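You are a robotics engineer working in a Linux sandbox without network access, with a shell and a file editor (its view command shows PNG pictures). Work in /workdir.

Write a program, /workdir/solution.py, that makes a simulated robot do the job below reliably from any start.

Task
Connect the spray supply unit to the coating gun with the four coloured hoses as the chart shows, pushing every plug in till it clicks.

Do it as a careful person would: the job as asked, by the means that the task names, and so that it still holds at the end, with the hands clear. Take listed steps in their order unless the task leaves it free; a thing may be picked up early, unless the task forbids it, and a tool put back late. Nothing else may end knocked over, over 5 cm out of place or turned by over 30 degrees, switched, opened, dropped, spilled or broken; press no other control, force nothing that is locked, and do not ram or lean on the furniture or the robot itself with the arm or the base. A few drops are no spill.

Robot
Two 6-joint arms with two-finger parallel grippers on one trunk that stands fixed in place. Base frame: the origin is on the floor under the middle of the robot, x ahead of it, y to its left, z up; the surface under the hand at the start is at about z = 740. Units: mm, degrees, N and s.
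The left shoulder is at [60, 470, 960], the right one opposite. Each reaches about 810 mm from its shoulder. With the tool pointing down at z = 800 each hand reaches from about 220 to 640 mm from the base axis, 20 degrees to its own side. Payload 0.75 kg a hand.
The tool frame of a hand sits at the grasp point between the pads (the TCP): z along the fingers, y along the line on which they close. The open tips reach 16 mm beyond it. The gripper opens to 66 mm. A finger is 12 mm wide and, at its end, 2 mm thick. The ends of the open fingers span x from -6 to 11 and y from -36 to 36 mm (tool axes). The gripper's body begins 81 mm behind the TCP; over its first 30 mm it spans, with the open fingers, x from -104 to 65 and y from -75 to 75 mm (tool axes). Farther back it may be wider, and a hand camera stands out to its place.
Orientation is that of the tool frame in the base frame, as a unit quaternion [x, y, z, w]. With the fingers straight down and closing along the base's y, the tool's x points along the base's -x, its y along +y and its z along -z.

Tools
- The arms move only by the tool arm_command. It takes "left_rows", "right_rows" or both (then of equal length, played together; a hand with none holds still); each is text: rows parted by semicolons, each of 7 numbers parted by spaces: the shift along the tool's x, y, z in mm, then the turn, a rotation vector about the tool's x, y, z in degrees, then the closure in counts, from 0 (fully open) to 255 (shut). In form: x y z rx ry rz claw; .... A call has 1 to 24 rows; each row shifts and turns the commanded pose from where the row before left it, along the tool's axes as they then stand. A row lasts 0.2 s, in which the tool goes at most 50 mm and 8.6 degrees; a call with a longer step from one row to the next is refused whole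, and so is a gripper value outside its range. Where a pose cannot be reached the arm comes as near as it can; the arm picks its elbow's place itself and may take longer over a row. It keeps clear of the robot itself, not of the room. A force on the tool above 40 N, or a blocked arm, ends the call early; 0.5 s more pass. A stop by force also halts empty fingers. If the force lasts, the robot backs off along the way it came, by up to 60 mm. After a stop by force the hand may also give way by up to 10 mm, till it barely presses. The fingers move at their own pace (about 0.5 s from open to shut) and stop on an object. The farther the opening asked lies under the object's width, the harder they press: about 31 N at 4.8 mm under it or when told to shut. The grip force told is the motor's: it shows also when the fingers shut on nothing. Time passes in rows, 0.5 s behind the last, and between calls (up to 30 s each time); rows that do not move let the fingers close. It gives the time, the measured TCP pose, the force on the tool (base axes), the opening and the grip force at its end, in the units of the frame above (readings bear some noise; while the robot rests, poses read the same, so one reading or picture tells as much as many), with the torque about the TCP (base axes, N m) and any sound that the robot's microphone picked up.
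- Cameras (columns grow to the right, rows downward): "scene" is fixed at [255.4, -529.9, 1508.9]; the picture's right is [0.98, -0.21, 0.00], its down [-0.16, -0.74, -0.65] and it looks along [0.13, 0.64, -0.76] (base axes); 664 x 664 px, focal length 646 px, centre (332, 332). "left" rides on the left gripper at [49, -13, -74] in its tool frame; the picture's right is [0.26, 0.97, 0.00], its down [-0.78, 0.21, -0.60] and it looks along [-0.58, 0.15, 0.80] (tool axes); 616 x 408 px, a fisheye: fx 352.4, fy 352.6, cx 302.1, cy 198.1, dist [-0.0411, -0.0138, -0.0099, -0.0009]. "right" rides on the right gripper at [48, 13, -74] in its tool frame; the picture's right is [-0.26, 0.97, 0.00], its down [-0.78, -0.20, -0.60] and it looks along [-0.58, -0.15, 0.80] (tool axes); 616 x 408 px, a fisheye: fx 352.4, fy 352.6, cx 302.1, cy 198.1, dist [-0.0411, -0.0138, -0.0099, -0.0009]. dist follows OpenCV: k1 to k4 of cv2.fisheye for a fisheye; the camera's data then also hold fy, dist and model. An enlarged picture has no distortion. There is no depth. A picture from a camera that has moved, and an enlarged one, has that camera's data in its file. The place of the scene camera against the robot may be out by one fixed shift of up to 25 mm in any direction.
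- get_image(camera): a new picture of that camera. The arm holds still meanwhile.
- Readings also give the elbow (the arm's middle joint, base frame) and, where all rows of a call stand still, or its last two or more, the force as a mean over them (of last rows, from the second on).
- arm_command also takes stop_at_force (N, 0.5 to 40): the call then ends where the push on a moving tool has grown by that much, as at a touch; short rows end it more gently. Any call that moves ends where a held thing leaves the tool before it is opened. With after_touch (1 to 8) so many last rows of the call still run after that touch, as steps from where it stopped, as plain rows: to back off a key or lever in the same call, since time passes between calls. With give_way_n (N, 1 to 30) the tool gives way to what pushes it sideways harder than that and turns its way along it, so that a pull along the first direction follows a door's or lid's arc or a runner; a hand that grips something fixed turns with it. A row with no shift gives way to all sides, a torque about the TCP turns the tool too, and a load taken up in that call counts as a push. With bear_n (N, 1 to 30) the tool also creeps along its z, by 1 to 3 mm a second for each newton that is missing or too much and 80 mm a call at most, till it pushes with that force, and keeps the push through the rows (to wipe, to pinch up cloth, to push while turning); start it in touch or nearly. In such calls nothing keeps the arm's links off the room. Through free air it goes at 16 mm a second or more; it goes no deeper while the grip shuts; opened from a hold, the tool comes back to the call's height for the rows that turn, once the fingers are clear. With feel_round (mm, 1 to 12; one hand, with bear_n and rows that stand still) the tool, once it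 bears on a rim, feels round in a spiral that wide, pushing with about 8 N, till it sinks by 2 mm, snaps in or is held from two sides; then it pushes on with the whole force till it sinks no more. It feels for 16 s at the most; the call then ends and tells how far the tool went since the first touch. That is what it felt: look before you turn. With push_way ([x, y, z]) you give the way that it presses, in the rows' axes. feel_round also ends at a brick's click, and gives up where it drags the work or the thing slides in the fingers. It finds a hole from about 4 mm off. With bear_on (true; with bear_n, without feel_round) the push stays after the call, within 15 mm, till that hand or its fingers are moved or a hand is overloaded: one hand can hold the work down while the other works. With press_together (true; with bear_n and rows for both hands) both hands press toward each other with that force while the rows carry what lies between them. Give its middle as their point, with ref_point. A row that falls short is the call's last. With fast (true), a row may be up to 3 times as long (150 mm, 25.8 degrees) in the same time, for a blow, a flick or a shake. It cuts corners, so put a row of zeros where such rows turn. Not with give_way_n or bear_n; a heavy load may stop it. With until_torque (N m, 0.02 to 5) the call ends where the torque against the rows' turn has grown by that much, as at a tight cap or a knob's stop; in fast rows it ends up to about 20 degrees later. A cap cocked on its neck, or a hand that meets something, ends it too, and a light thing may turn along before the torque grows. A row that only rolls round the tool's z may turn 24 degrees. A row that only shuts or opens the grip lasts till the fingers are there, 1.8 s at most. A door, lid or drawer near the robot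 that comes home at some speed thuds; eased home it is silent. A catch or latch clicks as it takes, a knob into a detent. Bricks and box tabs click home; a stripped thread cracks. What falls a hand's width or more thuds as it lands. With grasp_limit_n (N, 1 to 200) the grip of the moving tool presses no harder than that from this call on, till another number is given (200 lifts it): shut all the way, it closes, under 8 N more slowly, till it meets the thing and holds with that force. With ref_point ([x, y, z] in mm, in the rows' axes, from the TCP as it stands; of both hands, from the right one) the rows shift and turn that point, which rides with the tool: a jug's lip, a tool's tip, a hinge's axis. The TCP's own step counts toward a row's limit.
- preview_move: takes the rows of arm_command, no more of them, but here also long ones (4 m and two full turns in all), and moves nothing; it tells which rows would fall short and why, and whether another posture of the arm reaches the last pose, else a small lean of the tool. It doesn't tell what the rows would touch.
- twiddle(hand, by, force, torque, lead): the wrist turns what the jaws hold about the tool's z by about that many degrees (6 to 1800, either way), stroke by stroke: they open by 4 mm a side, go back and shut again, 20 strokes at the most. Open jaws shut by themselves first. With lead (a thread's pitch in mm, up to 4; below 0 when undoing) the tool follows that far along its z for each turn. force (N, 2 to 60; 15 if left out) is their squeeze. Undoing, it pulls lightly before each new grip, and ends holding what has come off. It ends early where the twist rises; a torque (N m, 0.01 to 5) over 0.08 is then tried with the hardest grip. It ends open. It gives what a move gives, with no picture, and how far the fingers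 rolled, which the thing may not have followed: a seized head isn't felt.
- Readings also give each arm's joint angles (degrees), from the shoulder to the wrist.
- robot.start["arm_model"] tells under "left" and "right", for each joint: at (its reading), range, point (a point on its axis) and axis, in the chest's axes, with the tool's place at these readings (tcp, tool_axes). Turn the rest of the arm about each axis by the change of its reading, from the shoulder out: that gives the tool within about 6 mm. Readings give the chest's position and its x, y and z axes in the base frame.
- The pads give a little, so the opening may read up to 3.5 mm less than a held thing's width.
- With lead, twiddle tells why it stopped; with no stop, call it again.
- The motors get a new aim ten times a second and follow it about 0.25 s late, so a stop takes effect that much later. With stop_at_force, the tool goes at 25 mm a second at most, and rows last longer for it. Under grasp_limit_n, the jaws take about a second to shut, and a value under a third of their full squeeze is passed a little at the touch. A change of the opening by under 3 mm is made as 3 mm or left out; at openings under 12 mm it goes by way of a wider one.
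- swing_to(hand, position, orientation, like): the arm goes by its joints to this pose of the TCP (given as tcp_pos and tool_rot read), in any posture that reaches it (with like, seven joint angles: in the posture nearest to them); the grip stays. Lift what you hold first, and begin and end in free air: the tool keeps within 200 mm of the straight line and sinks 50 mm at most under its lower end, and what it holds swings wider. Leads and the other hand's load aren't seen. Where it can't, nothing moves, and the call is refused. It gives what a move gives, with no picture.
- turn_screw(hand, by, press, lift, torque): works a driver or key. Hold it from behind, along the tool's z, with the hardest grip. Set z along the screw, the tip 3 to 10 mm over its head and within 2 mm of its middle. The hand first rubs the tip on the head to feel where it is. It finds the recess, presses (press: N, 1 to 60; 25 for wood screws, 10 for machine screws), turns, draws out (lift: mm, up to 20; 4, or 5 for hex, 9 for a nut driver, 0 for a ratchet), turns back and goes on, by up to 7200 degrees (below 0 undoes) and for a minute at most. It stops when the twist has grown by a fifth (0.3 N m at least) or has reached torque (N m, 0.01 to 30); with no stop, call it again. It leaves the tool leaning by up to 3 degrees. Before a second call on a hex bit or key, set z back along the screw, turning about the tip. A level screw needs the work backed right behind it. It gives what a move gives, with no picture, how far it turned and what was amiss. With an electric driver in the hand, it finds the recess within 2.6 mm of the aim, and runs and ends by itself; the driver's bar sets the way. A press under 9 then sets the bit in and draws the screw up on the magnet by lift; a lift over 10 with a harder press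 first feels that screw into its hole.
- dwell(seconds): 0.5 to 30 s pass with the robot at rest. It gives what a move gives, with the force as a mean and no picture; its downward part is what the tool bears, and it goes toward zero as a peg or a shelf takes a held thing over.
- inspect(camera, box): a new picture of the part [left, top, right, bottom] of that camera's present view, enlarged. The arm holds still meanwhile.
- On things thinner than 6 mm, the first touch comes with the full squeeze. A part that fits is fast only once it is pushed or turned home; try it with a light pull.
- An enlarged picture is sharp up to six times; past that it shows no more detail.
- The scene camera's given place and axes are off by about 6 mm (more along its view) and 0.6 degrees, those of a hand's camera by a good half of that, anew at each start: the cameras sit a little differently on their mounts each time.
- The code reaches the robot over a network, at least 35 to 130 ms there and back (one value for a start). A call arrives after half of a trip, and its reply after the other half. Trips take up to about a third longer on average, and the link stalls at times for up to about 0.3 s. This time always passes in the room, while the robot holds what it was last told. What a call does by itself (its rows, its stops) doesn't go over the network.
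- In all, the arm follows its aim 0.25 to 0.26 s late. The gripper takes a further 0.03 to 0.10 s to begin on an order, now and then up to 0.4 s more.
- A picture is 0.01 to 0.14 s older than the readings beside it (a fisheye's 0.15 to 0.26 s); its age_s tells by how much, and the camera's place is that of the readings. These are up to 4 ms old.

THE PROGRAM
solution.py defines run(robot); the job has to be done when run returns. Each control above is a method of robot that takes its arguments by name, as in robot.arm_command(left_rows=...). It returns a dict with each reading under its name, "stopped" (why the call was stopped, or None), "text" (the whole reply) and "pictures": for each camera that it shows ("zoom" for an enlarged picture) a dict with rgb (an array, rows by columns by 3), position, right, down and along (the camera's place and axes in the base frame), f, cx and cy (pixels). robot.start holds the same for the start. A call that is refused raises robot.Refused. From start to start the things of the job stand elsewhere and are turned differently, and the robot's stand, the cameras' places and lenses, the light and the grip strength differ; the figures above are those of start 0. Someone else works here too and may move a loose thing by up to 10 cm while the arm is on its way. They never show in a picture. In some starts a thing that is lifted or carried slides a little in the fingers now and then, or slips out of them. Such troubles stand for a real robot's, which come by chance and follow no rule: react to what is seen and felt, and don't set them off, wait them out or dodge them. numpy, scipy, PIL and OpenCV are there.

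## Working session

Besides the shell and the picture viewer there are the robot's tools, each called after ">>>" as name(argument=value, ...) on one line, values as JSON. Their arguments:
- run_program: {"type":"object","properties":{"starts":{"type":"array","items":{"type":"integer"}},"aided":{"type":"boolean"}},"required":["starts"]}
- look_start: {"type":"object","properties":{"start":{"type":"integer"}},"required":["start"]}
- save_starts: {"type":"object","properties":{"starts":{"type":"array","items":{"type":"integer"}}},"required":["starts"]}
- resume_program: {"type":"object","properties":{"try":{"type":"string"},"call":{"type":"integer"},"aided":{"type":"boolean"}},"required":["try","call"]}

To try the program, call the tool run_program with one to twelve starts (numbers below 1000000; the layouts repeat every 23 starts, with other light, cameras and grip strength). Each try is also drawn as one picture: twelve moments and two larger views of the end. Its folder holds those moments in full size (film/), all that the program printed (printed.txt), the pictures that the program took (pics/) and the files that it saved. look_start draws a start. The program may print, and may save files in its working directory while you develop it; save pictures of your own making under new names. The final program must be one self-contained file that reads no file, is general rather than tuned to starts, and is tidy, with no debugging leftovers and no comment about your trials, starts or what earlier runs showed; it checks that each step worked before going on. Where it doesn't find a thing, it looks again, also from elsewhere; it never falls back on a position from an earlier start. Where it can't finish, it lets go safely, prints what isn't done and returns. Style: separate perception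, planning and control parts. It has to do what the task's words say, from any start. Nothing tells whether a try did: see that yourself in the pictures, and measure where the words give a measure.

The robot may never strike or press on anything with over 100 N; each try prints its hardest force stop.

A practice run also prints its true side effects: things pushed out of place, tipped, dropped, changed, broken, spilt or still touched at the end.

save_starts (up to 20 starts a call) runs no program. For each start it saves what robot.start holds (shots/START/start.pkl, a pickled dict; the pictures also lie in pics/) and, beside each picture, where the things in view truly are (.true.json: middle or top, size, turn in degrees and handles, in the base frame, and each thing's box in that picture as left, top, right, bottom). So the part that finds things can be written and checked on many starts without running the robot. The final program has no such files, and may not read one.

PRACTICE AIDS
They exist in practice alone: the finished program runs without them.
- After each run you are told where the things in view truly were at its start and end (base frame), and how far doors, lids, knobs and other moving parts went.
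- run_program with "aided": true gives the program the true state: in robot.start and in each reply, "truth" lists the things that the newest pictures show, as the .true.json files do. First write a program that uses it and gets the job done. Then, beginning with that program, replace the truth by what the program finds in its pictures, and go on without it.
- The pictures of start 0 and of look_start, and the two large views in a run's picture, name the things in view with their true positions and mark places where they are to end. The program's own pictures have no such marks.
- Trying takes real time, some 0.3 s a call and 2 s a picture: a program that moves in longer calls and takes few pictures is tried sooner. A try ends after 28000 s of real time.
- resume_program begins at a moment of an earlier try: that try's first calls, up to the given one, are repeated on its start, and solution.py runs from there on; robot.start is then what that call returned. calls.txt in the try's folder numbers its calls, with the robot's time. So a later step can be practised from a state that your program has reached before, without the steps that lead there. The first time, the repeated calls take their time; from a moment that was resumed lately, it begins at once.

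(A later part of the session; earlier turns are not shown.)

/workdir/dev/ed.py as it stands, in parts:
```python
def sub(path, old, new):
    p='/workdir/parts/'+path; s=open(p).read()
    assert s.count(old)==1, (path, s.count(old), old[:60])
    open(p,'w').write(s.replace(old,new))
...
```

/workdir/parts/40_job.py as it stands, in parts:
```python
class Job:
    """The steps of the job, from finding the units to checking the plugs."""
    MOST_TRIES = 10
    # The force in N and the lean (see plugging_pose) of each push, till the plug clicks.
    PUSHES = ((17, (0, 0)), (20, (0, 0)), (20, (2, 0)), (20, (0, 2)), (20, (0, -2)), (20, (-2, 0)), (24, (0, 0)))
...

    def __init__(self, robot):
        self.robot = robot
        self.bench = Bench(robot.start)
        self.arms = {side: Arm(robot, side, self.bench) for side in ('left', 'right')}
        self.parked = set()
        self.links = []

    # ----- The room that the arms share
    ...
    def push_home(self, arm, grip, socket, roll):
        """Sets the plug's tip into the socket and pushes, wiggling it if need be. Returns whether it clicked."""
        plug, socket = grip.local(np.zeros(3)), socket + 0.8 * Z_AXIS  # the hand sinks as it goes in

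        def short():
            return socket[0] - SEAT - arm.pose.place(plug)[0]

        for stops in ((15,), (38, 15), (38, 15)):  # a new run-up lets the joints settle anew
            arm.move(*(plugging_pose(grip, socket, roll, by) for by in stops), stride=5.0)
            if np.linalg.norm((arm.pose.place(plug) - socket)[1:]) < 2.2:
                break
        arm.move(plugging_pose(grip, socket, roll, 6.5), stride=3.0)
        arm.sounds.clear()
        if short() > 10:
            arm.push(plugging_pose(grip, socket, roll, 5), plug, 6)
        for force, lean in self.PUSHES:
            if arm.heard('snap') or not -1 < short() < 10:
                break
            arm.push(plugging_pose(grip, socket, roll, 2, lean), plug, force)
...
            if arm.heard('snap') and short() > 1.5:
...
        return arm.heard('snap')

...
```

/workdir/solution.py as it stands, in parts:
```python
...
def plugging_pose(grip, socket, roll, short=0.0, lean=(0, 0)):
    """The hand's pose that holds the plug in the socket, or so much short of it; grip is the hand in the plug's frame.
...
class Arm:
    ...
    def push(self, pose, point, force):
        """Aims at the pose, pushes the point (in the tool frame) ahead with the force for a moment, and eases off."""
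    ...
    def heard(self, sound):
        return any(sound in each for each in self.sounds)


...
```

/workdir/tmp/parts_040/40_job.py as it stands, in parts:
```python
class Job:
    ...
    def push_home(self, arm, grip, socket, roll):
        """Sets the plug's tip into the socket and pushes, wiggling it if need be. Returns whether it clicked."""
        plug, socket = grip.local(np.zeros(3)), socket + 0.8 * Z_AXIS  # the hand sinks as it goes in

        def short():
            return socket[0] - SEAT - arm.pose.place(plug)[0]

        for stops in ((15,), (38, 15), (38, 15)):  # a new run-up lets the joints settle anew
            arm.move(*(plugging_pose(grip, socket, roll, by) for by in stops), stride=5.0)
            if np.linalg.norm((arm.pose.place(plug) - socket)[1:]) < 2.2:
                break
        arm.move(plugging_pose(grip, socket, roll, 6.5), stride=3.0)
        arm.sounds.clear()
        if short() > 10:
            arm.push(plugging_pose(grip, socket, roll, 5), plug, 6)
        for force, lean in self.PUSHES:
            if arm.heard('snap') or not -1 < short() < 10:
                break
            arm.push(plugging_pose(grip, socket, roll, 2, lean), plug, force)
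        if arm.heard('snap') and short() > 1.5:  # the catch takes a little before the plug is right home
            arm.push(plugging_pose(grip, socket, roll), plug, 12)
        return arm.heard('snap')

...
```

```bash
cd /workdir && cat parts/10_vision.py
```

```text
# ======================================================================================================
# Perception
# ======================================================================================================

def ramp(value, low, high):
    return np.clip((value - low) / (high - low), 0, 1)


def sample(image, pixels):
    """The image's values at these pixels, which may come in an array of any shape."""
    flat = pixels.reshape(-1, 2).astype(np.float32)
    padded = np.resize(flat, (len(flat) // 1000 + 1, 1000, 2)) if len(flat) else np.zeros((1, 1, 2), np.float32)
    values = cv2.remap(image, padded, None, cv2.INTER_LINEAR, borderMode=cv2.BORDER_REPLICATE)
    return values.reshape(-1, *image.shape[2:])[:len(flat)].reshape(pixels.shape[:-1] + image.shape[2:])


def hidden_by(planes, eye, points):
    """Whether the line from the eye to each point passes through the convex body inside the planes."""
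    normals, offsets = planes
    room = offsets - normals @ eye
    rate = (points - eye) @ normals.T
    at = room / np.where(np.abs(rate) < 1e-9, 1e-9, rate)
    return np.where(rate < 0, at, 0).max(-1).clip(0) < np.where(rate >= 0, at, 1).min(-1).clip(None, 1)


def finger_planes(opening, side, margin):
    """One finger as a wedge, in the tool frame; side is +1 or -1."""
    normals = np.array([[0, 0, 1], [0, -side, -0.105], [0, side, 0.46], [-1, 0, 0.39], [1, 0, 0.34], [1, 0, 0],
                        [0, 0, -1]])
    at_tip = np.array([0, -opening / 2, opening / 2 + 2, -TIP_X[0], TIP_X[1], TIP_X[1] + 13, TIP_Z + 62])
    return normals, at_tip + normals[:, 2] * TIP_Z + margin


class View:
    """A picture of a hand camera, with the poses of that camera and of its hand."""

    def __init__(self, picture, hand, mount, opening, joints=None, cast=1.0):
        self.picture, self.hand, self.mount, self.opening = picture, hand, mount, opening
        self.joints, self.cast = joints, cast
        self.size = np.array(picture['rgb'].shape[1::-1])
        self.camera = hand @ mount
        self.eye = self.camera.p
        self.focal = np.array([picture['f'], picture.get('fy', picture['f'])])
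        self.centre = np.array([picture['cx'], picture['cy']])
        self.bend = np.r_[picture['dist'][::-1], 1] if picture.get('model') == 'fisheye' else None

    def from_hand(self, hand):
        return View(self.picture, hand, self.mount, self.opening, self.joints, self.cast)

    def project(self, points):
        local = self.camera.local(points)
        if self.bend is None:
            return local[..., :2] / np.maximum(local[..., 2:], 1) * self.focal + self.centre
        angle = np.minimum(np.arctan2(np.hypot(local[..., :1], local[..., 1:2]), local[..., 2:]), 1.3)
        return unit_vector(local[..., :2]) * angle * np.polyval(self.bend, angle ** 2) * self.focal + self.centre

    def ray(self, pixels):
        flat = (np.asarray(pixels, float) - self.centre) / self.focal
        angle = radius = np.linalg.norm(flat, axis=-1, keepdims=True)
        if self.bend is None:
            angle = np.arctan(radius)
        else:
            for _ in range(8):
                angle = np.minimum(radius / np.polyval(self.bend, angle ** 2), 1.3)
        return np.concatenate([unit_vector(flat) * np.sin(angle), np.cos(angle)], -1) @ self.camera.R.T

    def at_height(self, pixels, z):
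        ray = self.ray(pixels)
        return self.eye + ray * (z - self.eye[2]) / np.minimum(ray[..., 2:], -1e-3)

    def scale(self, point):
        """Pixels to a millimetre at the point."""
        return self.focal[0] / np.linalg.norm(point - self.eye)

    def shows(self, points, boxes=(), margin=1.0):
        """Whether each point is in the picture, and not behind a finger or one of the boxes."""
        pixels = self.project(points)
        seen = ((pixels > 2) & (pixels < self.size - 3)).all(-1)
        for side in (1, -1):
            seen &= ~hidden_by(finger_planes(self.opening, side, margin), self.mount.p, self.hand.local(points))
        for box in boxes:
            seen &= ~hidden_by(box.planes(), self.eye, points)
        return seen

    @cached_property
    def rgb(self):
        balanced = np.minimum(self.picture['rgb'] / self.cast, 255 / np.max(self.cast))
        return cv2.GaussianBlur(balanced.astype(np.float32), (0, 0), 0.7)

    @cached_property
    def tone(self):
        return cv2.GaussianBlur(np.sqrt(self.picture['rgb'].astype(np.float32) / 255 + 0.02), (0, 0), 1.0)

    @cached_property
    def goldness(self):
        red, green, blue = cv2.split(self.rgb)
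        return (np.minimum(red, green) - blue) / (green + 20)

    @cached_property
    def colours(self):
        """For each hose colour, how much each pixel looks like it, from 0 to 1. Brass counts as yellow."""
        red, green, blue = cv2.split(self.rgb)
        darkest = np.minimum(np.minimum(red, green), blue)
        glare = ramp(darkest, 105, 130)
        yellower, redder = np.minimum(red, green) - blue, red - np.maximum(green, blue)
        maps = {'yellow': np.maximum(ramp(self.goldness, 0.2, 0.42), glare * ramp(yellower, 30, 48))
                * ramp(green / (red + 1), 0.45, 0.6),
                'red': np.maximum(ramp(redder / (red + 20), 0.25, 0.42), glare * ramp(redder, 17, 30)),
                'blue': np.maximum(ramp((blue - np.maximum(green, 1.25 * red)) / (blue + 20), 0.1, 0.25),
                                   glare * ramp(blue - red, 15, 27) * ramp(blue - green, 5, 15))}
        tint = 1 - darkest / (np.maximum(np.maximum(red, green), blue) + 1)
        size = int(np.clip(36 * self.focal[0] / (self.eye[2] - TABLE), 15, 401))
        ground = cv2.morphologyEx(darkest, cv2.MORPH_OPEN, np.ones((size, size), np.uint8))
        ground = np.maximum(ground, 0.75 * np.median(darkest[green > 1.12 * red + 3].tolist() or [80]))
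        maps['white'] = (ramp(darkest / ground, 1.15, 1.45) * ramp(tint, 0.24, 0.15) * ramp(green / (red + 1), 1.2, 1.1)
                         * (1 - np.maximum(maps['red'], maps['blue'])))
        return maps


def colour_cast(view):
    """The camera's gain in each colour against green, from the grey of the fingers."""
    pixels = grid(*(np.arange(10, side - 10, 4) for side in view.size))
    grey = sample(view.rgb, pixels[~view.shows(view.eye + 300 * view.ray(pixels), margin=-3)]) + 1
    return np.median(grey / grey[:, 1:2], axis=0) ** 0.8


# ----- Fitting outlines to the edges in a picture

def line(start, end, count):
    """Points along a straight edge, clear of its ends, with their tangents."""
    start, end = np.asarray(start, float), np.asarray(end, float)
    along = np.linspace(0.1, 0.9, count)[:, None]
    return np.hstack([start + along * (end - start), np.tile(unit_vector(end - start), (count, 1))])


def arc(centre, radius, first, second, angles):
    """Points along a circle, with their tangents."""
    cos, sin = np.cos(np.radians(angles))[:, None], np.sin(np.radians(angles))[:, None]
    return np.hstack([centre + radius * (cos * first + sin * second), cos * second - sin * first])


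def projected_outline(view, pose, outline):
    pixels = view.project(pose.place(outline[:, :3]))
    along = unit_vector(view.project(pose.place(outline[:, :3] + 0.1 * outline[:, 3:])) - pixels)
    return pixels, along[..., ::-1] * [-1, 1]


def nearest_edges(image, pixels, normals, reach, faint):
    """How far along each normal the likeliest edge lies, in pixels, and its strength from 0 to 1."""
    steps = np.arange(-reach - 2, reach + 2.01, 0.5)
    tangents = normals[:, None, ::-1] * [1, -1]
    rows = pixels[:, None] + normals[:, None] * steps[:, None]
    values = sum(sample(image, rows + side * tangents) for side in (-2, 0, 2)) / 3
    rise = np.linalg.norm(values[:, 6:] - values[:, :-6], axis=2)
    offsets = (steps[6:] + steps[:-6])[1:-1] / 2
    before, here, after = rise[:, :-2], rise[:, 1:-1], rise[:, 2:]
    strength = ((here >= before) & (here >= after)) * here ** 2 / (here ** 2 + faint ** 2)
    best = np.arange(len(pixels)), (strength * np.exp(-(offsets / reach) ** 2)).argmax(1)
    bend = np.minimum(before[best] - 2 * here[best] + after[best], -1e-6)
    return offsets[best[1]] + np.clip(0.25 * (before[best] - after[best]) / bend, -0.5, 0.5), strength[best]


def fit_outline(view, outline_at, prior, spread, change, reaches, faint=0.035):
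    """Moves an outline onto the picture's edges.

    The pose is the prior after a change (see Pose.varied) whose parts are expected within spread.
    outline_at(pose) gives the edges that can be seen; reaches tells how far to look in each round, in mm.
    An edge with the contrast faint counts half. Returns the pose and the share of the outline that lies on edges.
    """
    change, spread = np.array(change, float), np.array(spread, float)
    scale = view.scale(prior.p)
    support = 0.0
    for reach in np.maximum(np.array(reaches) * scale, 1.5):
        outline = outline_at(prior.varied(change))
        if len(outline) < 12:
            return prior, 0.0
        pixels, normals = projected_outline(view, prior.varied(change), outline)
        offsets, strength = nearest_edges(view.tone, pixels, normals, reach, faint)
        targets = pixels + normals * offsets[:, None]
        noise = max(reach / 4, 0.5)
        for _ in range(4):
            trials = prior.varied(change + np.vstack([np.zeros(6), 0.01 * np.eye(6)]))
            misses = ((view.project(trials.place(outline[:, :3])) - targets) * normals).sum(-1) / noise
            slopes = (misses[1:] - misses[0]) / 0.01
            weights = 0.5 * strength / (1 + misses[0] ** 2)
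            change -= np.linalg.solve((slopes * weights) @ slopes.T + np.diag(spread ** -2),
                                      (slopes * weights) @ misses[0] + change / spread ** 2)
        support = np.mean(strength * np.exp(-(misses[0] * noise / max(0.15 * scale, 1.0)) ** 2))
    return prior.varied(change), support


# ----- The camera's place on the hand

def fingertip_outline(opening, side):
    """The edges of the fingertips that the camera sees; it sits on the side -side of the tool's y."""
    (front, back), half = TIP_X, opening / 2
    edges = [line((back, side * half, TIP_Z), (back + 6.3, side * half, TIP_Z - 20), 10),
             line((back, -side * (half + 1), TIP_Z), (back + 4.4, -side * (half + 2.4), TIP_Z - 14), 10)]
    for y in (half, -half):
        edges += [line((back, y, TIP_Z), (front, y, TIP_Z), 8),
                  line((front, y, TIP_Z), (front - 2.8, y, TIP_Z - 14), 10)]
    return np.vstack(edges)


def measure_mount(views):
    """The camera's true pose in the tool frame, from where the open fingertips show in the views."""
    mount = views[0].mount
    outline = fingertip_outline(views[0].opening, -np.sign(mount.p[1]))
    own = [View(view.picture, Pose(np.zeros(3)), mount, view.opening) for view in views]
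    shifts = grid(*[np.arange(-9, 9.1, 0.75)] * 3)
    normals = projected_outline(own[0], own[0].hand, outline)[1]
    pixels = own[0].project(outline[:, :3] + shifts[:, None])
    score = 0
    for view in own:
        inner, outer = (sample(view.tone, pixels + step * normals) for step in (-2, 2))
        rise = np.linalg.norm(outer - inner, axis=-1)
        score = score + (rise / (rise + 0.05)).mean(1)
    start = np.r_[shifts[score.argmax()], 0, 0, 0]
    fits = [fit_outline(view, lambda pose: outline, view.hand, [4, 4, 4, 0.01, 0.01, 0.01], start, [1, 0.7, 0.5])
            for view in own]
    best = max(support for _, support in fits)
    return mount.shifted(-np.median([pose.p for pose, support in fits if support > 0.8 * best], axis=0))


# ----- Sockets

def nothing(points):
    return np.zeros(points.shape[:-1], bool)


def find_rings(view, centre, half_size, hidden=nothing):
    """The brass rings of the sockets, as points in the upright plane through centre, the clearest first."""
    ys, zs = (np.arange(-half, half + 0.1) for half in half_size)
    points = centre + grid([0], ys, zs).reshape(len(ys), len(zs), 3)
    seen = view.shows(points) & ~hidden(points)
    pixels = view.project(points)
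    gold, light = sample(view.goldness, pixels).clip(0, 0.6), sample(view.tone[..., 0], pixels)
    radius = np.hypot(*np.mgrid[-18:19, -18:19])

    def mean(image, inner, outer):
        kernel = ((radius >= inner) & (radius <= outer)).astype(np.float32)
        share, total = (cv2.filter2D(part.astype(np.float32), -1, kernel / kernel.sum(), borderType=cv2.BORDER_CONSTANT)
                        for part in (seen, image * seen))
        return total / np.maximum(share, 1e-3), share

    (hole, hole_seen), (ring, ring_seen) = mean(light, 0, 2.3), mean(light, 5.5, 9)
    score = (mean(gold, 5.5, 9)[0] - mean(gold, 14, 17)[0]) * (0.4 + ramp(hole / (ring + 0.01), 1, 0.5))
    score = (score * (hole < 0.97 * ring) * (hole_seen > 0.5) * (ring_seen > 0.5)).astype(np.float32)
    peaks = (score > 0.11) & (score == cv2.dilate(score, np.ones((25, 25), np.uint8)))
    return points[peaks][np.argsort(-score[peaks])]


def fit_ring(view, guess, radius, spread, hidden=nothing):
    """The middle of a socket's ring, ranged by its size, and how well the ring's outline fits."""
    circle = arc(np.zeros(3), radius, Y_AXIS, Z_AXIS, np.arange(0, 360, 3.0))

    def outline_at(pose):
        points = pose.place(circle[:, :3])
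        return circle[view.shows(points) & ~hidden(points)]

    pose, support = fit_outline(view, outline_at, Pose(guess), [*spread, 1, 1, 0.1], np.zeros(6),
                                [2, 1.4, 1, 0.7, 0.6], faint=0.15)
    return pose.p, support


# ----- Plugs

def lying(place, heading):
    return Pose(np.array(place, float), turn([0, 0, heading]))


def postured(view, plug, posture):
    """The plug in another posture, where the view shows it in the same place."""
    height, dip = posture
    return lying(view.at_height(view.project(plug.p), TABLE + height), plug.heading).varied([0, 0, 0, 0, dip, 0])


def round_plug(plug, margin):
    """The corners of a block round the plug."""
    return plug.place(grid([-1, 1], [-1, 1], [-1, 1]) * [PLUG_HALF + margin, HEX_RADIUS + margin, margin / 2])


def behind_plug(view, plug):
    """A test for whether the plug hides points from the view."""
    half = np.array([PLUG_HALF - 4, HEX_RADIUS, HEX_RADIUS])
    planes = Box(-half - 8 * X_AXIS, half - 5 * X_AXIS).planes(0.7)
    return lambda points: hidden_by(planes, plug.local(view.eye), plug.local(points))


def plug_match(view, colour, poses, boxes=()):
    """How well the picture's colours fit a plug in each of a stack of poses, from about 0 to 1."""
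    axis, sight = poses.R[:, :, 0], unit_vector(poses.p - view.eye)
    side = np.cross(axis, sight)
    sin = np.linalg.norm(side, axis=1, keepdims=True).clip(0.25, 1)
    side, bulge = side / sin, np.sqrt(1 - sin ** 2) / sin
    from_behind = (axis * sight).sum(1, keepdims=True) > 0

    def seen_as(name, along, across):
        along = np.broadcast_to(along, (len(axis), np.shape(along)[-1]))
        points = (poses.p[:, None, None] + along[:, :, None, None] * axis[:, None, None]
                  + np.array(across)[:, None] * side[:, None, None]).reshape(len(axis), -1, 3)
        seen = view.shows(points, boxes, margin=0.5)
        values = sample(view.colours[name], view.project(points))
        return ((values * seen).sum(1) + 0.3) / (seen.sum(1) + 0.6), seen.mean(1)

    front = HEX_HALF + 6.5 * bulge
    rear = np.where(from_behind, -HEX_HALF + 7.5 * bulge, -HEX_HALF - 6.5 * bulge)
    body, shown = seen_as(colour, rear + 2 + np.linspace(0, 1, 6) * (front - rear - 4), [-5.5, -2.5, 0, 2.5, 5.5])
    beside = seen_as(colour, np.linspace(-9, 11, 5), [-11.5, -10, 10, 11.5])[0]
    ahead = seen_as(colour, front + np.array([2.5, 5]) / sin, [-6, -4.5, 4.5, 6])[0]
    neck = seen_as(colour, np.minimum(rear, -HEX_HALF - 5 * bulge) - [5, 8], [-8.5, -7.5, 7.5, 8.5])[0]
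    ferrule = seen_as('yellow', np.minimum(rear, -HEX_HALF + 3 * bulge) - [2.5, 4.5, 6.5], [-2.5, 0, 2.5])[0]
    hose = seen_as(colour, np.array([-27, -31, -35]), [-2, 0, 2])[0]
    return (body * (0.4 + 0.4 * ferrule + 0.2 * hose) - 0.4 * beside - 0.3 * ahead - 0.1 * neck) * ramp(shown, 0.3, 0.7)


def best_match(view, colour, prior, spread, boxes=(), rounds=5):
    """Narrows a random search round the prior. Returns the best change (see Pose.varied) and its match."""
    rng = np.random.default_rng(0)
    spread = np.array(spread, float)
    middle, width = np.zeros(6), spread
    for _ in range(rounds):
        changes = middle + width * rng.standard_normal((300, 6))
        scores = plug_match(view, colour, prior.varied(changes), boxes) - 0.01 * ((changes / spread) ** 2).sum(1)
        elite = changes[np.argsort(-scores)[:25]]
        middle, width = elite.mean(0), elite.std(0) + 0.08 * spread
    return middle, plug_match(view, colour, prior.varied(middle[None]), boxes)[0]


def plug_places(view, colour, height):
    """Where the colour shows as thick as a plug at this height, the thickest first, and how far it extends there."""
    thickness = cv2.distanceTransform((view.colours[colour] > 0.5).astype(np.uint8), cv2.DIST_L2, 5)
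    thickness = cv2.GaussianBlur(thickness, (0, 0), 1.5)
    rows, columns = np.nonzero((thickness > 2) & (thickness == cv2.dilate(thickness, np.ones((7, 7), np.uint8))))
    places = view.at_height(np.c_[columns, rows], TABLE + height)
    ranges = np.linalg.norm(places - view.eye, axis=1)
    radii = thickness[rows, columns] * ranges / view.focal[0]
    with_brass = (np.maximum(view.colours[colour], view.colours['yellow']) > 0.4).astype(np.uint8)
    _, parts, sizes, _ = cv2.connectedComponentsWithStats(cv2.dilate(with_brass, np.ones((3, 3), np.uint8)))
    spans = sizes[parts[rows, columns]][:, [cv2.CC_STAT_WIDTH, cv2.CC_STAT_HEIGHT]].max(1) * ranges / view.focal[0]
    likely = (radii > 4.6) & (radii < 15) & (ranges < 2 * (view.eye[2] - TABLE) + 60)
    order = np.argsort(-radii[likely])
    return places[likely][order], spans[likely][order]


def find_plugs(view, colour, boxes, area):
    """The plugs of this colour that lie on the table in the area, roughly: (pose, match), the clearest first."""
    found = []
    # Few plugs stand nose down, and only its hose tells such a one from a nut.
    for (height, dip), doubt, shortest in ((FLAT, 0, 0), (NOSE_DOWN, 0.15, 45)):
        places, spans = plug_places(view, colour, height)
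        starts = grid([-4, 0, 4], [-4, 0, 4], [0], np.arange(0, 360, 15), [dip], [0])
        tried = []
        for place in places[view.shows(places, boxes) & area(places) & (spans > shortest)]:
            if len(tried) == 10 or any(np.linalg.norm(place - other) < 12 for other in tried):
                continue
            tried.append(place)
            scores = plug_match(view, colour, Pose(place).varied(starts), boxes) - doubt
            if scores.max() > 0.3:
                prior = Pose(place).varied(starts[scores.argmax()])
                change, match = best_match(view, colour, prior, [4, 3, 0.5, 10, 1, 0.1], boxes, rounds=4)
                found.append((postured(view, prior.varied(change), (height, dip)), match - doubt))
    found.sort(key=lambda plug: -plug[1])
    return [(pose, match) for k, (pose, match) in enumerate(found)
            if match > 0.55 and all(np.linalg.norm(pose.p - other.p) > 25 for other, _ in found[:k])]


def seated(socket):
    """The pose of a plug that is home in the socket."""
    return Pose(socket - SEAT * X_AXIS)


def find_in_socket(view, colour, socket, boxes):
    """Like find_plugs, for a plug that sticks in the socket, home or not."""
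    prior = seated(socket - 3 * X_AXIS)
    change, match = best_match(view, colour, prior, [4, 3, 2, 4, 5, 0.1], boxes)
    return [(prior.varied(change), match)] if match > 0.55 and np.abs(change[:3]).max() < 11 else []


def plug_outline(view, pose):
    """The edges of the hexagon and of the ferrule's end that the view shows."""
    eye = pose.local(view.eye)
    angles = np.radians(np.arange(0, 360, 60))
    corners = HEX_RADIUS * np.c_[0 * angles, np.sin(angles), np.cos(angles)]
    middles = (corners + np.roll(corners, -1, 0)) / 2
    facing = ((eye - middles) * middles).sum(1) > 0
    half = HEX_HALF * X_AXIS
    edges = []
    for k, corner in enumerate(corners):
        if facing[k] or facing[k - 1]:
            edges.append(line(corner - half, corner + half, 12))
        if facing[k]:
            edges += [line(corner + end, corners[(k + 1) % 6] + end, 7) for end in (half, -half)]
    up = unit_vector(eye * [0, 1, 1])
    edges.append(arc(-(PLUG_HALF - 0.4) * X_AXIS, FERRULE_END, up, np.cross(X_AXIS, up), np.linspace(-70, 70, 10)))
    edges = np.vstack(edges)
    return edges[view.shows(pose.place(edges[:, :3]), margin=0.4)]


def fit_plug(view, colour, prior, spread, boxes=()):
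    """The exact pose of a plug near the prior, how well its edges fit and how well its colours do."""
    spread = np.r_[spread, 1e3]
    rough = best_match(view, colour, prior, np.r_[spread[:5], 0.1], boxes)[0]
    fits = []
    for start, roll in itertools.product((rough[:5], np.zeros(5)), (0, 15, 30, 45)):
        pose, support = fit_outline(view, lambda at: plug_outline(view, at), prior, spread, np.r_[start, roll],
                                    [2.5, 2, 1.4, 1, 0.6, 0.4])
        fits.append((pose, support, plug_match(view, colour, pose.varied(np.zeros((1, 6))), boxes)[0]))
    return max(fits, key=lambda fit: fit[1] + 0.5 * fit[2])


def fit_loose_plug(view, colour, prior, spread, boxes):
    """Like fit_plug, but where the outline is unclear the plug may also lie in quite another posture."""
    fits = [fit_plug(view, colour, prior, spread, boxes)]
    if fits[0][1] < 0.5:
        others = (fit_plug(view, colour, postured(view, prior, posture), spread, boxes)
                  for posture in (FLAT, NOSE_DOWN, PROPPED, HANGING))
        fits += [(plug, support, match) for plug, support, match in others if support > 0.55 and match > 0.5]
    return max(fits, key=lambda fit: fit[1])


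def stand_out(view, colour, socket, boxes):
    """How far the plug stands out of its seat: infinite if the socket is empty, NaN if that is unclear."""
    fits = [fit_plug(view, colour, seated(socket - out * X_AXIS), [2.5, 2.5, 2, 2, 2], boxes) for out in (0, 4, 8)]
    plug, support, _ = max(fits, key=lambda fit: fit[1])
    if support > 0.45:
        return seated(socket).p[0] - view.at_height(view.project(plug.p), socket[2])[0]
    return np.inf if len(find_rings(view, socket, (20, 20))) else np.nan
```

```bash
cd /workdir && cd dev && python - <<'EOF'
from ed import *
sub('../parts/40_job.py', """        if arm.heard('snap') and short() > 1.5:  # the catch takes a little before the plug is right home
            arm.push(plugging_pose(grip, socket, roll), plug, 12)
""", """        for force, lean in self.LAST_PUSHES:
            if arm.heard('snap') and short() > 1.5:
                arm.push(plugging_pose(grip, socket, roll, 0, lean), plug, force)
""")
sub('../parts/40_job.py', """(20, (-2, 0)), (24, (0, 0)))
""", """(20, (-2, 0)), (24, (0, 0)))
    LAST_PUSHES = ((12, (0, 0)), (16, (2, 0)))  # the catch takes a little before the plug is right home
""")
EOF
cd .. && cp -r parts tmp/parts_043 && dev/mk.sh && awk 'length>120{print FILENAME": "FNR}' parts/[0-8]*.py; python -m pyflakes solution.py 2>&1 | head; cat parts/11_chart.py parts/12_bench.py
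```

```text
2062 solution.py
python3.13: No module named pyflakes


# ----- The chart

def rectangle(frame, size, step):
    """Rows of points over an upright rectangle round the frame's origin, in the order in which one reads."""
    ys, zs = (np.arange(side / 2, -side / 2 - 0.01, -step) for side in size)
    return frame.place(grid([0], ys, zs).reshape(len(ys), len(zs), 3).swapaxes(0, 1))


def label_points(socket, unit):
    """Points over the label above a socket."""
    return rectangle(Pose(socket + (13.5 + LABEL_SIZE[unit][1] / 2) * Z_AXIS), LABEL_SIZE[unit], 0.25)


def printed(view, points):
    return sample(view.tone[..., 1], view.project(points))


def chart_bar(view, colour, around):
    """The left and the right end of what shows of the chart's bar in this colour; or None. The chart is near around."""
    points = rectangle(Pose(around, turn([0, CHART_LEAN, 0])), (800, 220), 2.0)
    pixels = view.project(points)
    paper = sample(view.tone, pixels).min(-1)
    coloured = (sample(view.colours[colour], pixels) > 0.5) & view.shows(points)
    count, parts = cv2.connectedComponents(coloured.astype(np.uint8))
    bars = {}
    for part in (parts == k for k in range(1, count)):
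        if part.sum() > 80:
            spreads, axes = np.linalg.eigh(np.cov(points[part].T))
            thickness, length = np.sqrt(12 * spreads[1:].clip(0))
            beside = (np.roll(part, 5, 0) | np.roll(part, -5, 0)) & ~part
            if 6 < thickness < 20 and length > 3 * thickness and abs(axes[2, 2]) < 0.6:
                half = axes[:, 2] * np.sign(axes[1, 2]) * length / 2
                bars[length * np.median(paper[beside]) ** 4] = points[part].mean(0) + [half, -half]
    return bars[max(bars)] if bars else None


def chart_fields(view, unit, around):
    """For each colour whose bar shows, points over the field that names its socket on the unit."""
    bars = {colour: chart_bar(view, colour, around) for colour in VIVID}
    bars = {colour: ends[::OUTWARD[unit]] for colour, ends in bars.items() if ends is not None}
    if not bars:
        return {}
    level = [end - view.at_height(view.project(other), end[2]) for end, other in bars.values()]
    way = unit_vector(sum(each * (each @ each) for each in level))
    board = turn([0, 0, -np.degrees(np.arctan(way[0] / way[1]))]) @ turn([0, CHART_LEAN, 0])
    offset = way * (FIELD_SIZE[unit][0] / 2 - 8) + 4 * Z_AXIS
    return {colour: rectangle(Pose(end + offset, board), FIELD_SIZE[unit], 0.5) for colour, (end, _) in bars.items()}


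def likeness(print_on_chart, label):
    """How well the label, at whatever size, matches a part of the chart's print; up to 1."""
    chart, best = cv2.GaussianBlur(print_on_chart, (0, 0), 1.2), 0.0
    for scale, aspect in itertools.product(np.geomspace(0.45, 1.2, 21), (0.86, 0.93, 1, 1.07, 1.15)):
        sized = cv2.resize(label, None, fx=scale * aspect, fy=scale, interpolation=cv2.INTER_AREA)
        sized = cv2.GaussianBlur(sized, (0, 0), 1.0)
        if np.all(np.less(sized.shape, chart.shape)):
            best = max(best, cv2.matchTemplate(chart, sized, cv2.TM_CCOEFF_NORMED).max())
    return best


def read_column(view, fields, labels):
    """For each hose colour, the index of the socket whose label the chart gives for it; None if that is unclear.

    The white bar hardly shows on the paper, so the white hose gets the socket that is left over.
    """
    scores = np.array([[likeness(printed(view, points), label) for label in labels] for points in fields.values()])
    indices, (second, best) = scores.argmax(1), np.sort(scores).T[-2:]
    if best.min() < 0.72 or (best - second).min() < 0.1 or len(set(indices)) < len(fields):
        return None
    return {**dict(zip(fields, indices)), 'white': (set(range(len(labels))) - set(indices)).pop()}


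# ----- Hoses

def clutter(view, colour, plug, boxes):
    """What else lies round a plug: points on the tops of the other hoses and plugs."""
    steps = np.arange(-64, 64.1, 1.0)
    level = lying([*plug.p[:2], plug.p[2] - 3], plug.heading)
    local = grid(steps, steps, [0]).reshape(len(steps), len(steps), 3)
    points = level.place(local)
    body = Box(np.array([-PLUG_HALF, -HEX_RADIUS, -HEX_RADIUS]), np.array([PLUG_HALF, HEX_RADIUS, HEX_RADIUS]))
    seen = view.shows(points, boxes) & ~hidden_by(body.planes(1.0), plug.local(view.eye), plug.local(points))
    own_hose = (local[..., 0] < -15) & (np.abs(local[..., 1]) < 3 - 0.2 * local[..., 0])
    pixels = view.project(points)
    found = []
    for name, image in view.colours.items():
        covered = (sample(image, pixels) > 0.6) & seen & ~(own_hose & (name == colour))
        inside = cv2.distanceTransform(covered.astype(np.uint8), cv2.DIST_L2, 3)
        thick = cv2.dilate((inside > 6).astype(np.uint8), np.ones((9, 9), np.uint8))
        top = np.where(thick, np.minimum(6 + 2 * inside, 15), np.minimum(3 + 2 * inside, 7)) - 4.5
        found.append((points + top[..., None] * Z_AXIS)[::2, ::2][inside[::2, ::2] > 1.2])
    return np.vstack(found)


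def lies_on(view, colour, plug):
    """Whether a hose of this colour covers a good part of the plug."""
    side = unit_vector(np.cross(plug.R[:, 0], plug.p - view.eye))
    points = plug.p + grid(np.arange(-5, 12, 2), np.arange(-6.5, 7)) @ np.array([plug.R[:, 0], side])
    return (sample(view.colours[colour], view.project(points)) > 0.6).mean() > 0.15


def hose_traces(view, points, boxes):
    """For each colour, how wide the hose shows in each row of points, and where its middle lies in that row."""
    pixels, seen = view.project(points), view.shows(points, boxes)
    traces = {}
    for colour, image in view.colours.items():
        covered = ((sample(image, pixels) > 0.5) & seen).astype(np.uint8)
        covered = cv2.morphologyEx(covered, cv2.MORPH_OPEN, np.ones((2, 2)))
        _, parts, sizes, _ = cv2.connectedComponentsWithStats(covered)
        covered = (parts > 0) & (sizes[parts, cv2.CC_STAT_HEIGHT] > 25)
        widths = covered.sum(1)
        traces[colour] = widths, (covered * points[..., 0]).sum(1) / widths.clip(1)
    return traces


def crossings(view, middle, boxes):
    """Where loose hoses cross near the middle: the upper one's colour, the lower one's and the y of the place."""
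    ys, xs = np.arange(-180, 181.0), np.arange(-145, 146.0)
    points = middle + grid(ys, xs, [5]).reshape(len(ys), len(xs), 3)[..., [1, 0, 2]]
    traces, found = hose_traces(view, points, boxes), []
    for upper, lower in itertools.permutations(traces, 2):
        (over, first), (under, second) = traces[upper], traces[lower]
        apart = np.flatnonzero((over > 4) & (under > 4) & (np.abs(np.abs(first - second) - 14) < 8))
        for a, b in zip(apart, apart[1:]):
            if (first - second)[a] * (first - second)[b] < 0 and over[a:b].min() > 3 > under[a:b].min():
                found.append((upper, lower, middle[1] + ys[(a + b) // 2]))
    return found


# ----- The bench

def socket_row(view, unit):
    """The longest row of the unit's sockets in the view, from left to right. The supply unit has the light face."""
    found = []
    for ahead in (140, 175, 220, 275, 340):
        rings = find_rings(view, np.array([view.eye[0] + ahead, view.eye[1], SOCKET_Z]), (300, 80))
        found += [ring for ring in view.at_height(view.project(rings), SOCKET_Z)
                  if 0.8 < (ring[0] - view.eye[0]) / ahead < 1.25
                  and all(np.linalg.norm(ring - other) > 15 for other in found)]
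    rings = []
    for ring in sorted(found, key=lambda point: -point[1]):
        light, beside = (np.median(sample(view.tone[..., 1], view.project(ring + grid([0], ys, [-2, 0, 2]))))
                         for ys in ([-7, 7], [-20, 20]))
        if (beside > 0.88 * light) == (unit == 'supply'):
            rings.append(ring)
    rows = []
    for ring in rings:
        row = next((row for row in rows if abs(row[-1][1] - ring[1] - SOCKET_PITCH) < 6
                    and abs(row[-1][0] - ring[0]) < 11), None)
        if row is None:
            rows.append([ring])
        else:
            row.append(ring)
    return np.array(max(rows, key=len, default=[]))


def known_rings(view, sockets):
    """Which of a row of sockets the view shows, and where."""
    rings = find_rings(view, sockets.mean(0), (115, 45))[:6]
    if not len(rings):
        return [], []
    offsets = (rings[:, None] - sockets).reshape(-1, 3)
    gaps = np.linalg.norm(rings[:, None] - sockets - offsets[:, None, None], axis=-1)
    best = gaps[np.argmax((gaps < 6).sum((1, 2)) - np.linalg.norm(offsets, axis=1) / 40)]
    indices = np.flatnonzero(best.min(0) < 6)
    return indices, rings[best.argmin(0)[indices]]


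def sharpened(view, rings, unit):
    """The rings' places after a fit of their outlines, where that fits."""
    fits = [fit_ring(view, ring, RING_RADIUS[unit], [6, 6, 6]) for ring in rings]
    return np.array([place if support > 0.4 else ring for ring, (place, support) in zip(rings, fits)])


class Bench:
    """Where the two units stand, and how each arm truly lies against its readings."""
    ERRORS = np.array([1.2, 0.8, 1.2, 3.5, 2, 2.5, 1.5, 1.5, 2, 0.35, 0.35, 0.35])  # see Chain.corrected

    def __init__(self, start):
        self.middles = {}
        self.chains = {side: Chain(start, side) for side in ('left', 'right')}
        self.sightings = []

    def socket(self, unit, index):
        return np.array([*self.middles[unit], SOCKET_Z]) + np.multiply.outer(1.5 - index, SOCKET_PITCH * Y_AXIS)

    def boxes(self):
        boxes = []
        for unit, (x, y) in self.middles.items():
            for set_back, height in ((0, UNIT_HEIGHT[unit]), UNIT_TOP_LOAD[unit]):
                boxes.append(Box(np.array([x + set_back, y - UNIT_HALF_WIDTH + set_back, TABLE - 50]),
                                 np.array([x + UNIT_DEPTH, y + UNIT_HALF_WIDTH - set_back, TABLE + height])))
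        return boxes

    def add_rings(self, side, view, unit, indices, rings):
        """Takes in some of a unit's rings as a hand saw them (all of them the first time), and fits everything anew."""
        self.middles.setdefault(unit, rings.mean(0)[:2])
        self.sightings.append((side, view, unit, np.array(indices), view.project(rings)))
        units, given = list(self.middles), [chain.given for chain in self.chains.values()]
        count = 2 * len(self.ERRORS)

        def misses(values):
            errors = values[:count].reshape(2, -1) * self.ERRORS
            self.chains = {chain.side: chain.corrected(error) for chain, error in zip(given, errors)}
            self.middles = dict(zip(units, values[count:].reshape(-1, 2)))
            parts = [values[:count], np.diff(values[count::2]) / 2]  # the units stand side by side
            for seen_by, seen, name, sockets, pixels in self.sightings:
                moved = seen.from_hand(self.chains[seen_by].forward(seen.joints)[0])
                miss = moved.project(self.socket(name, sockets)) - pixels
                parts += [(miss - miss.mean(0)).ravel() / 0.5, miss.mean(0) / 0.9]
            return np.concatenate(parts)

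        first = np.r_[np.zeros(count), np.ravel([self.middles[name] for name in units])]
        rough = least_squares(misses, first).x
        misses(least_squares(misses, rough, loss='soft_l1', f_scale=2.0).x)
```

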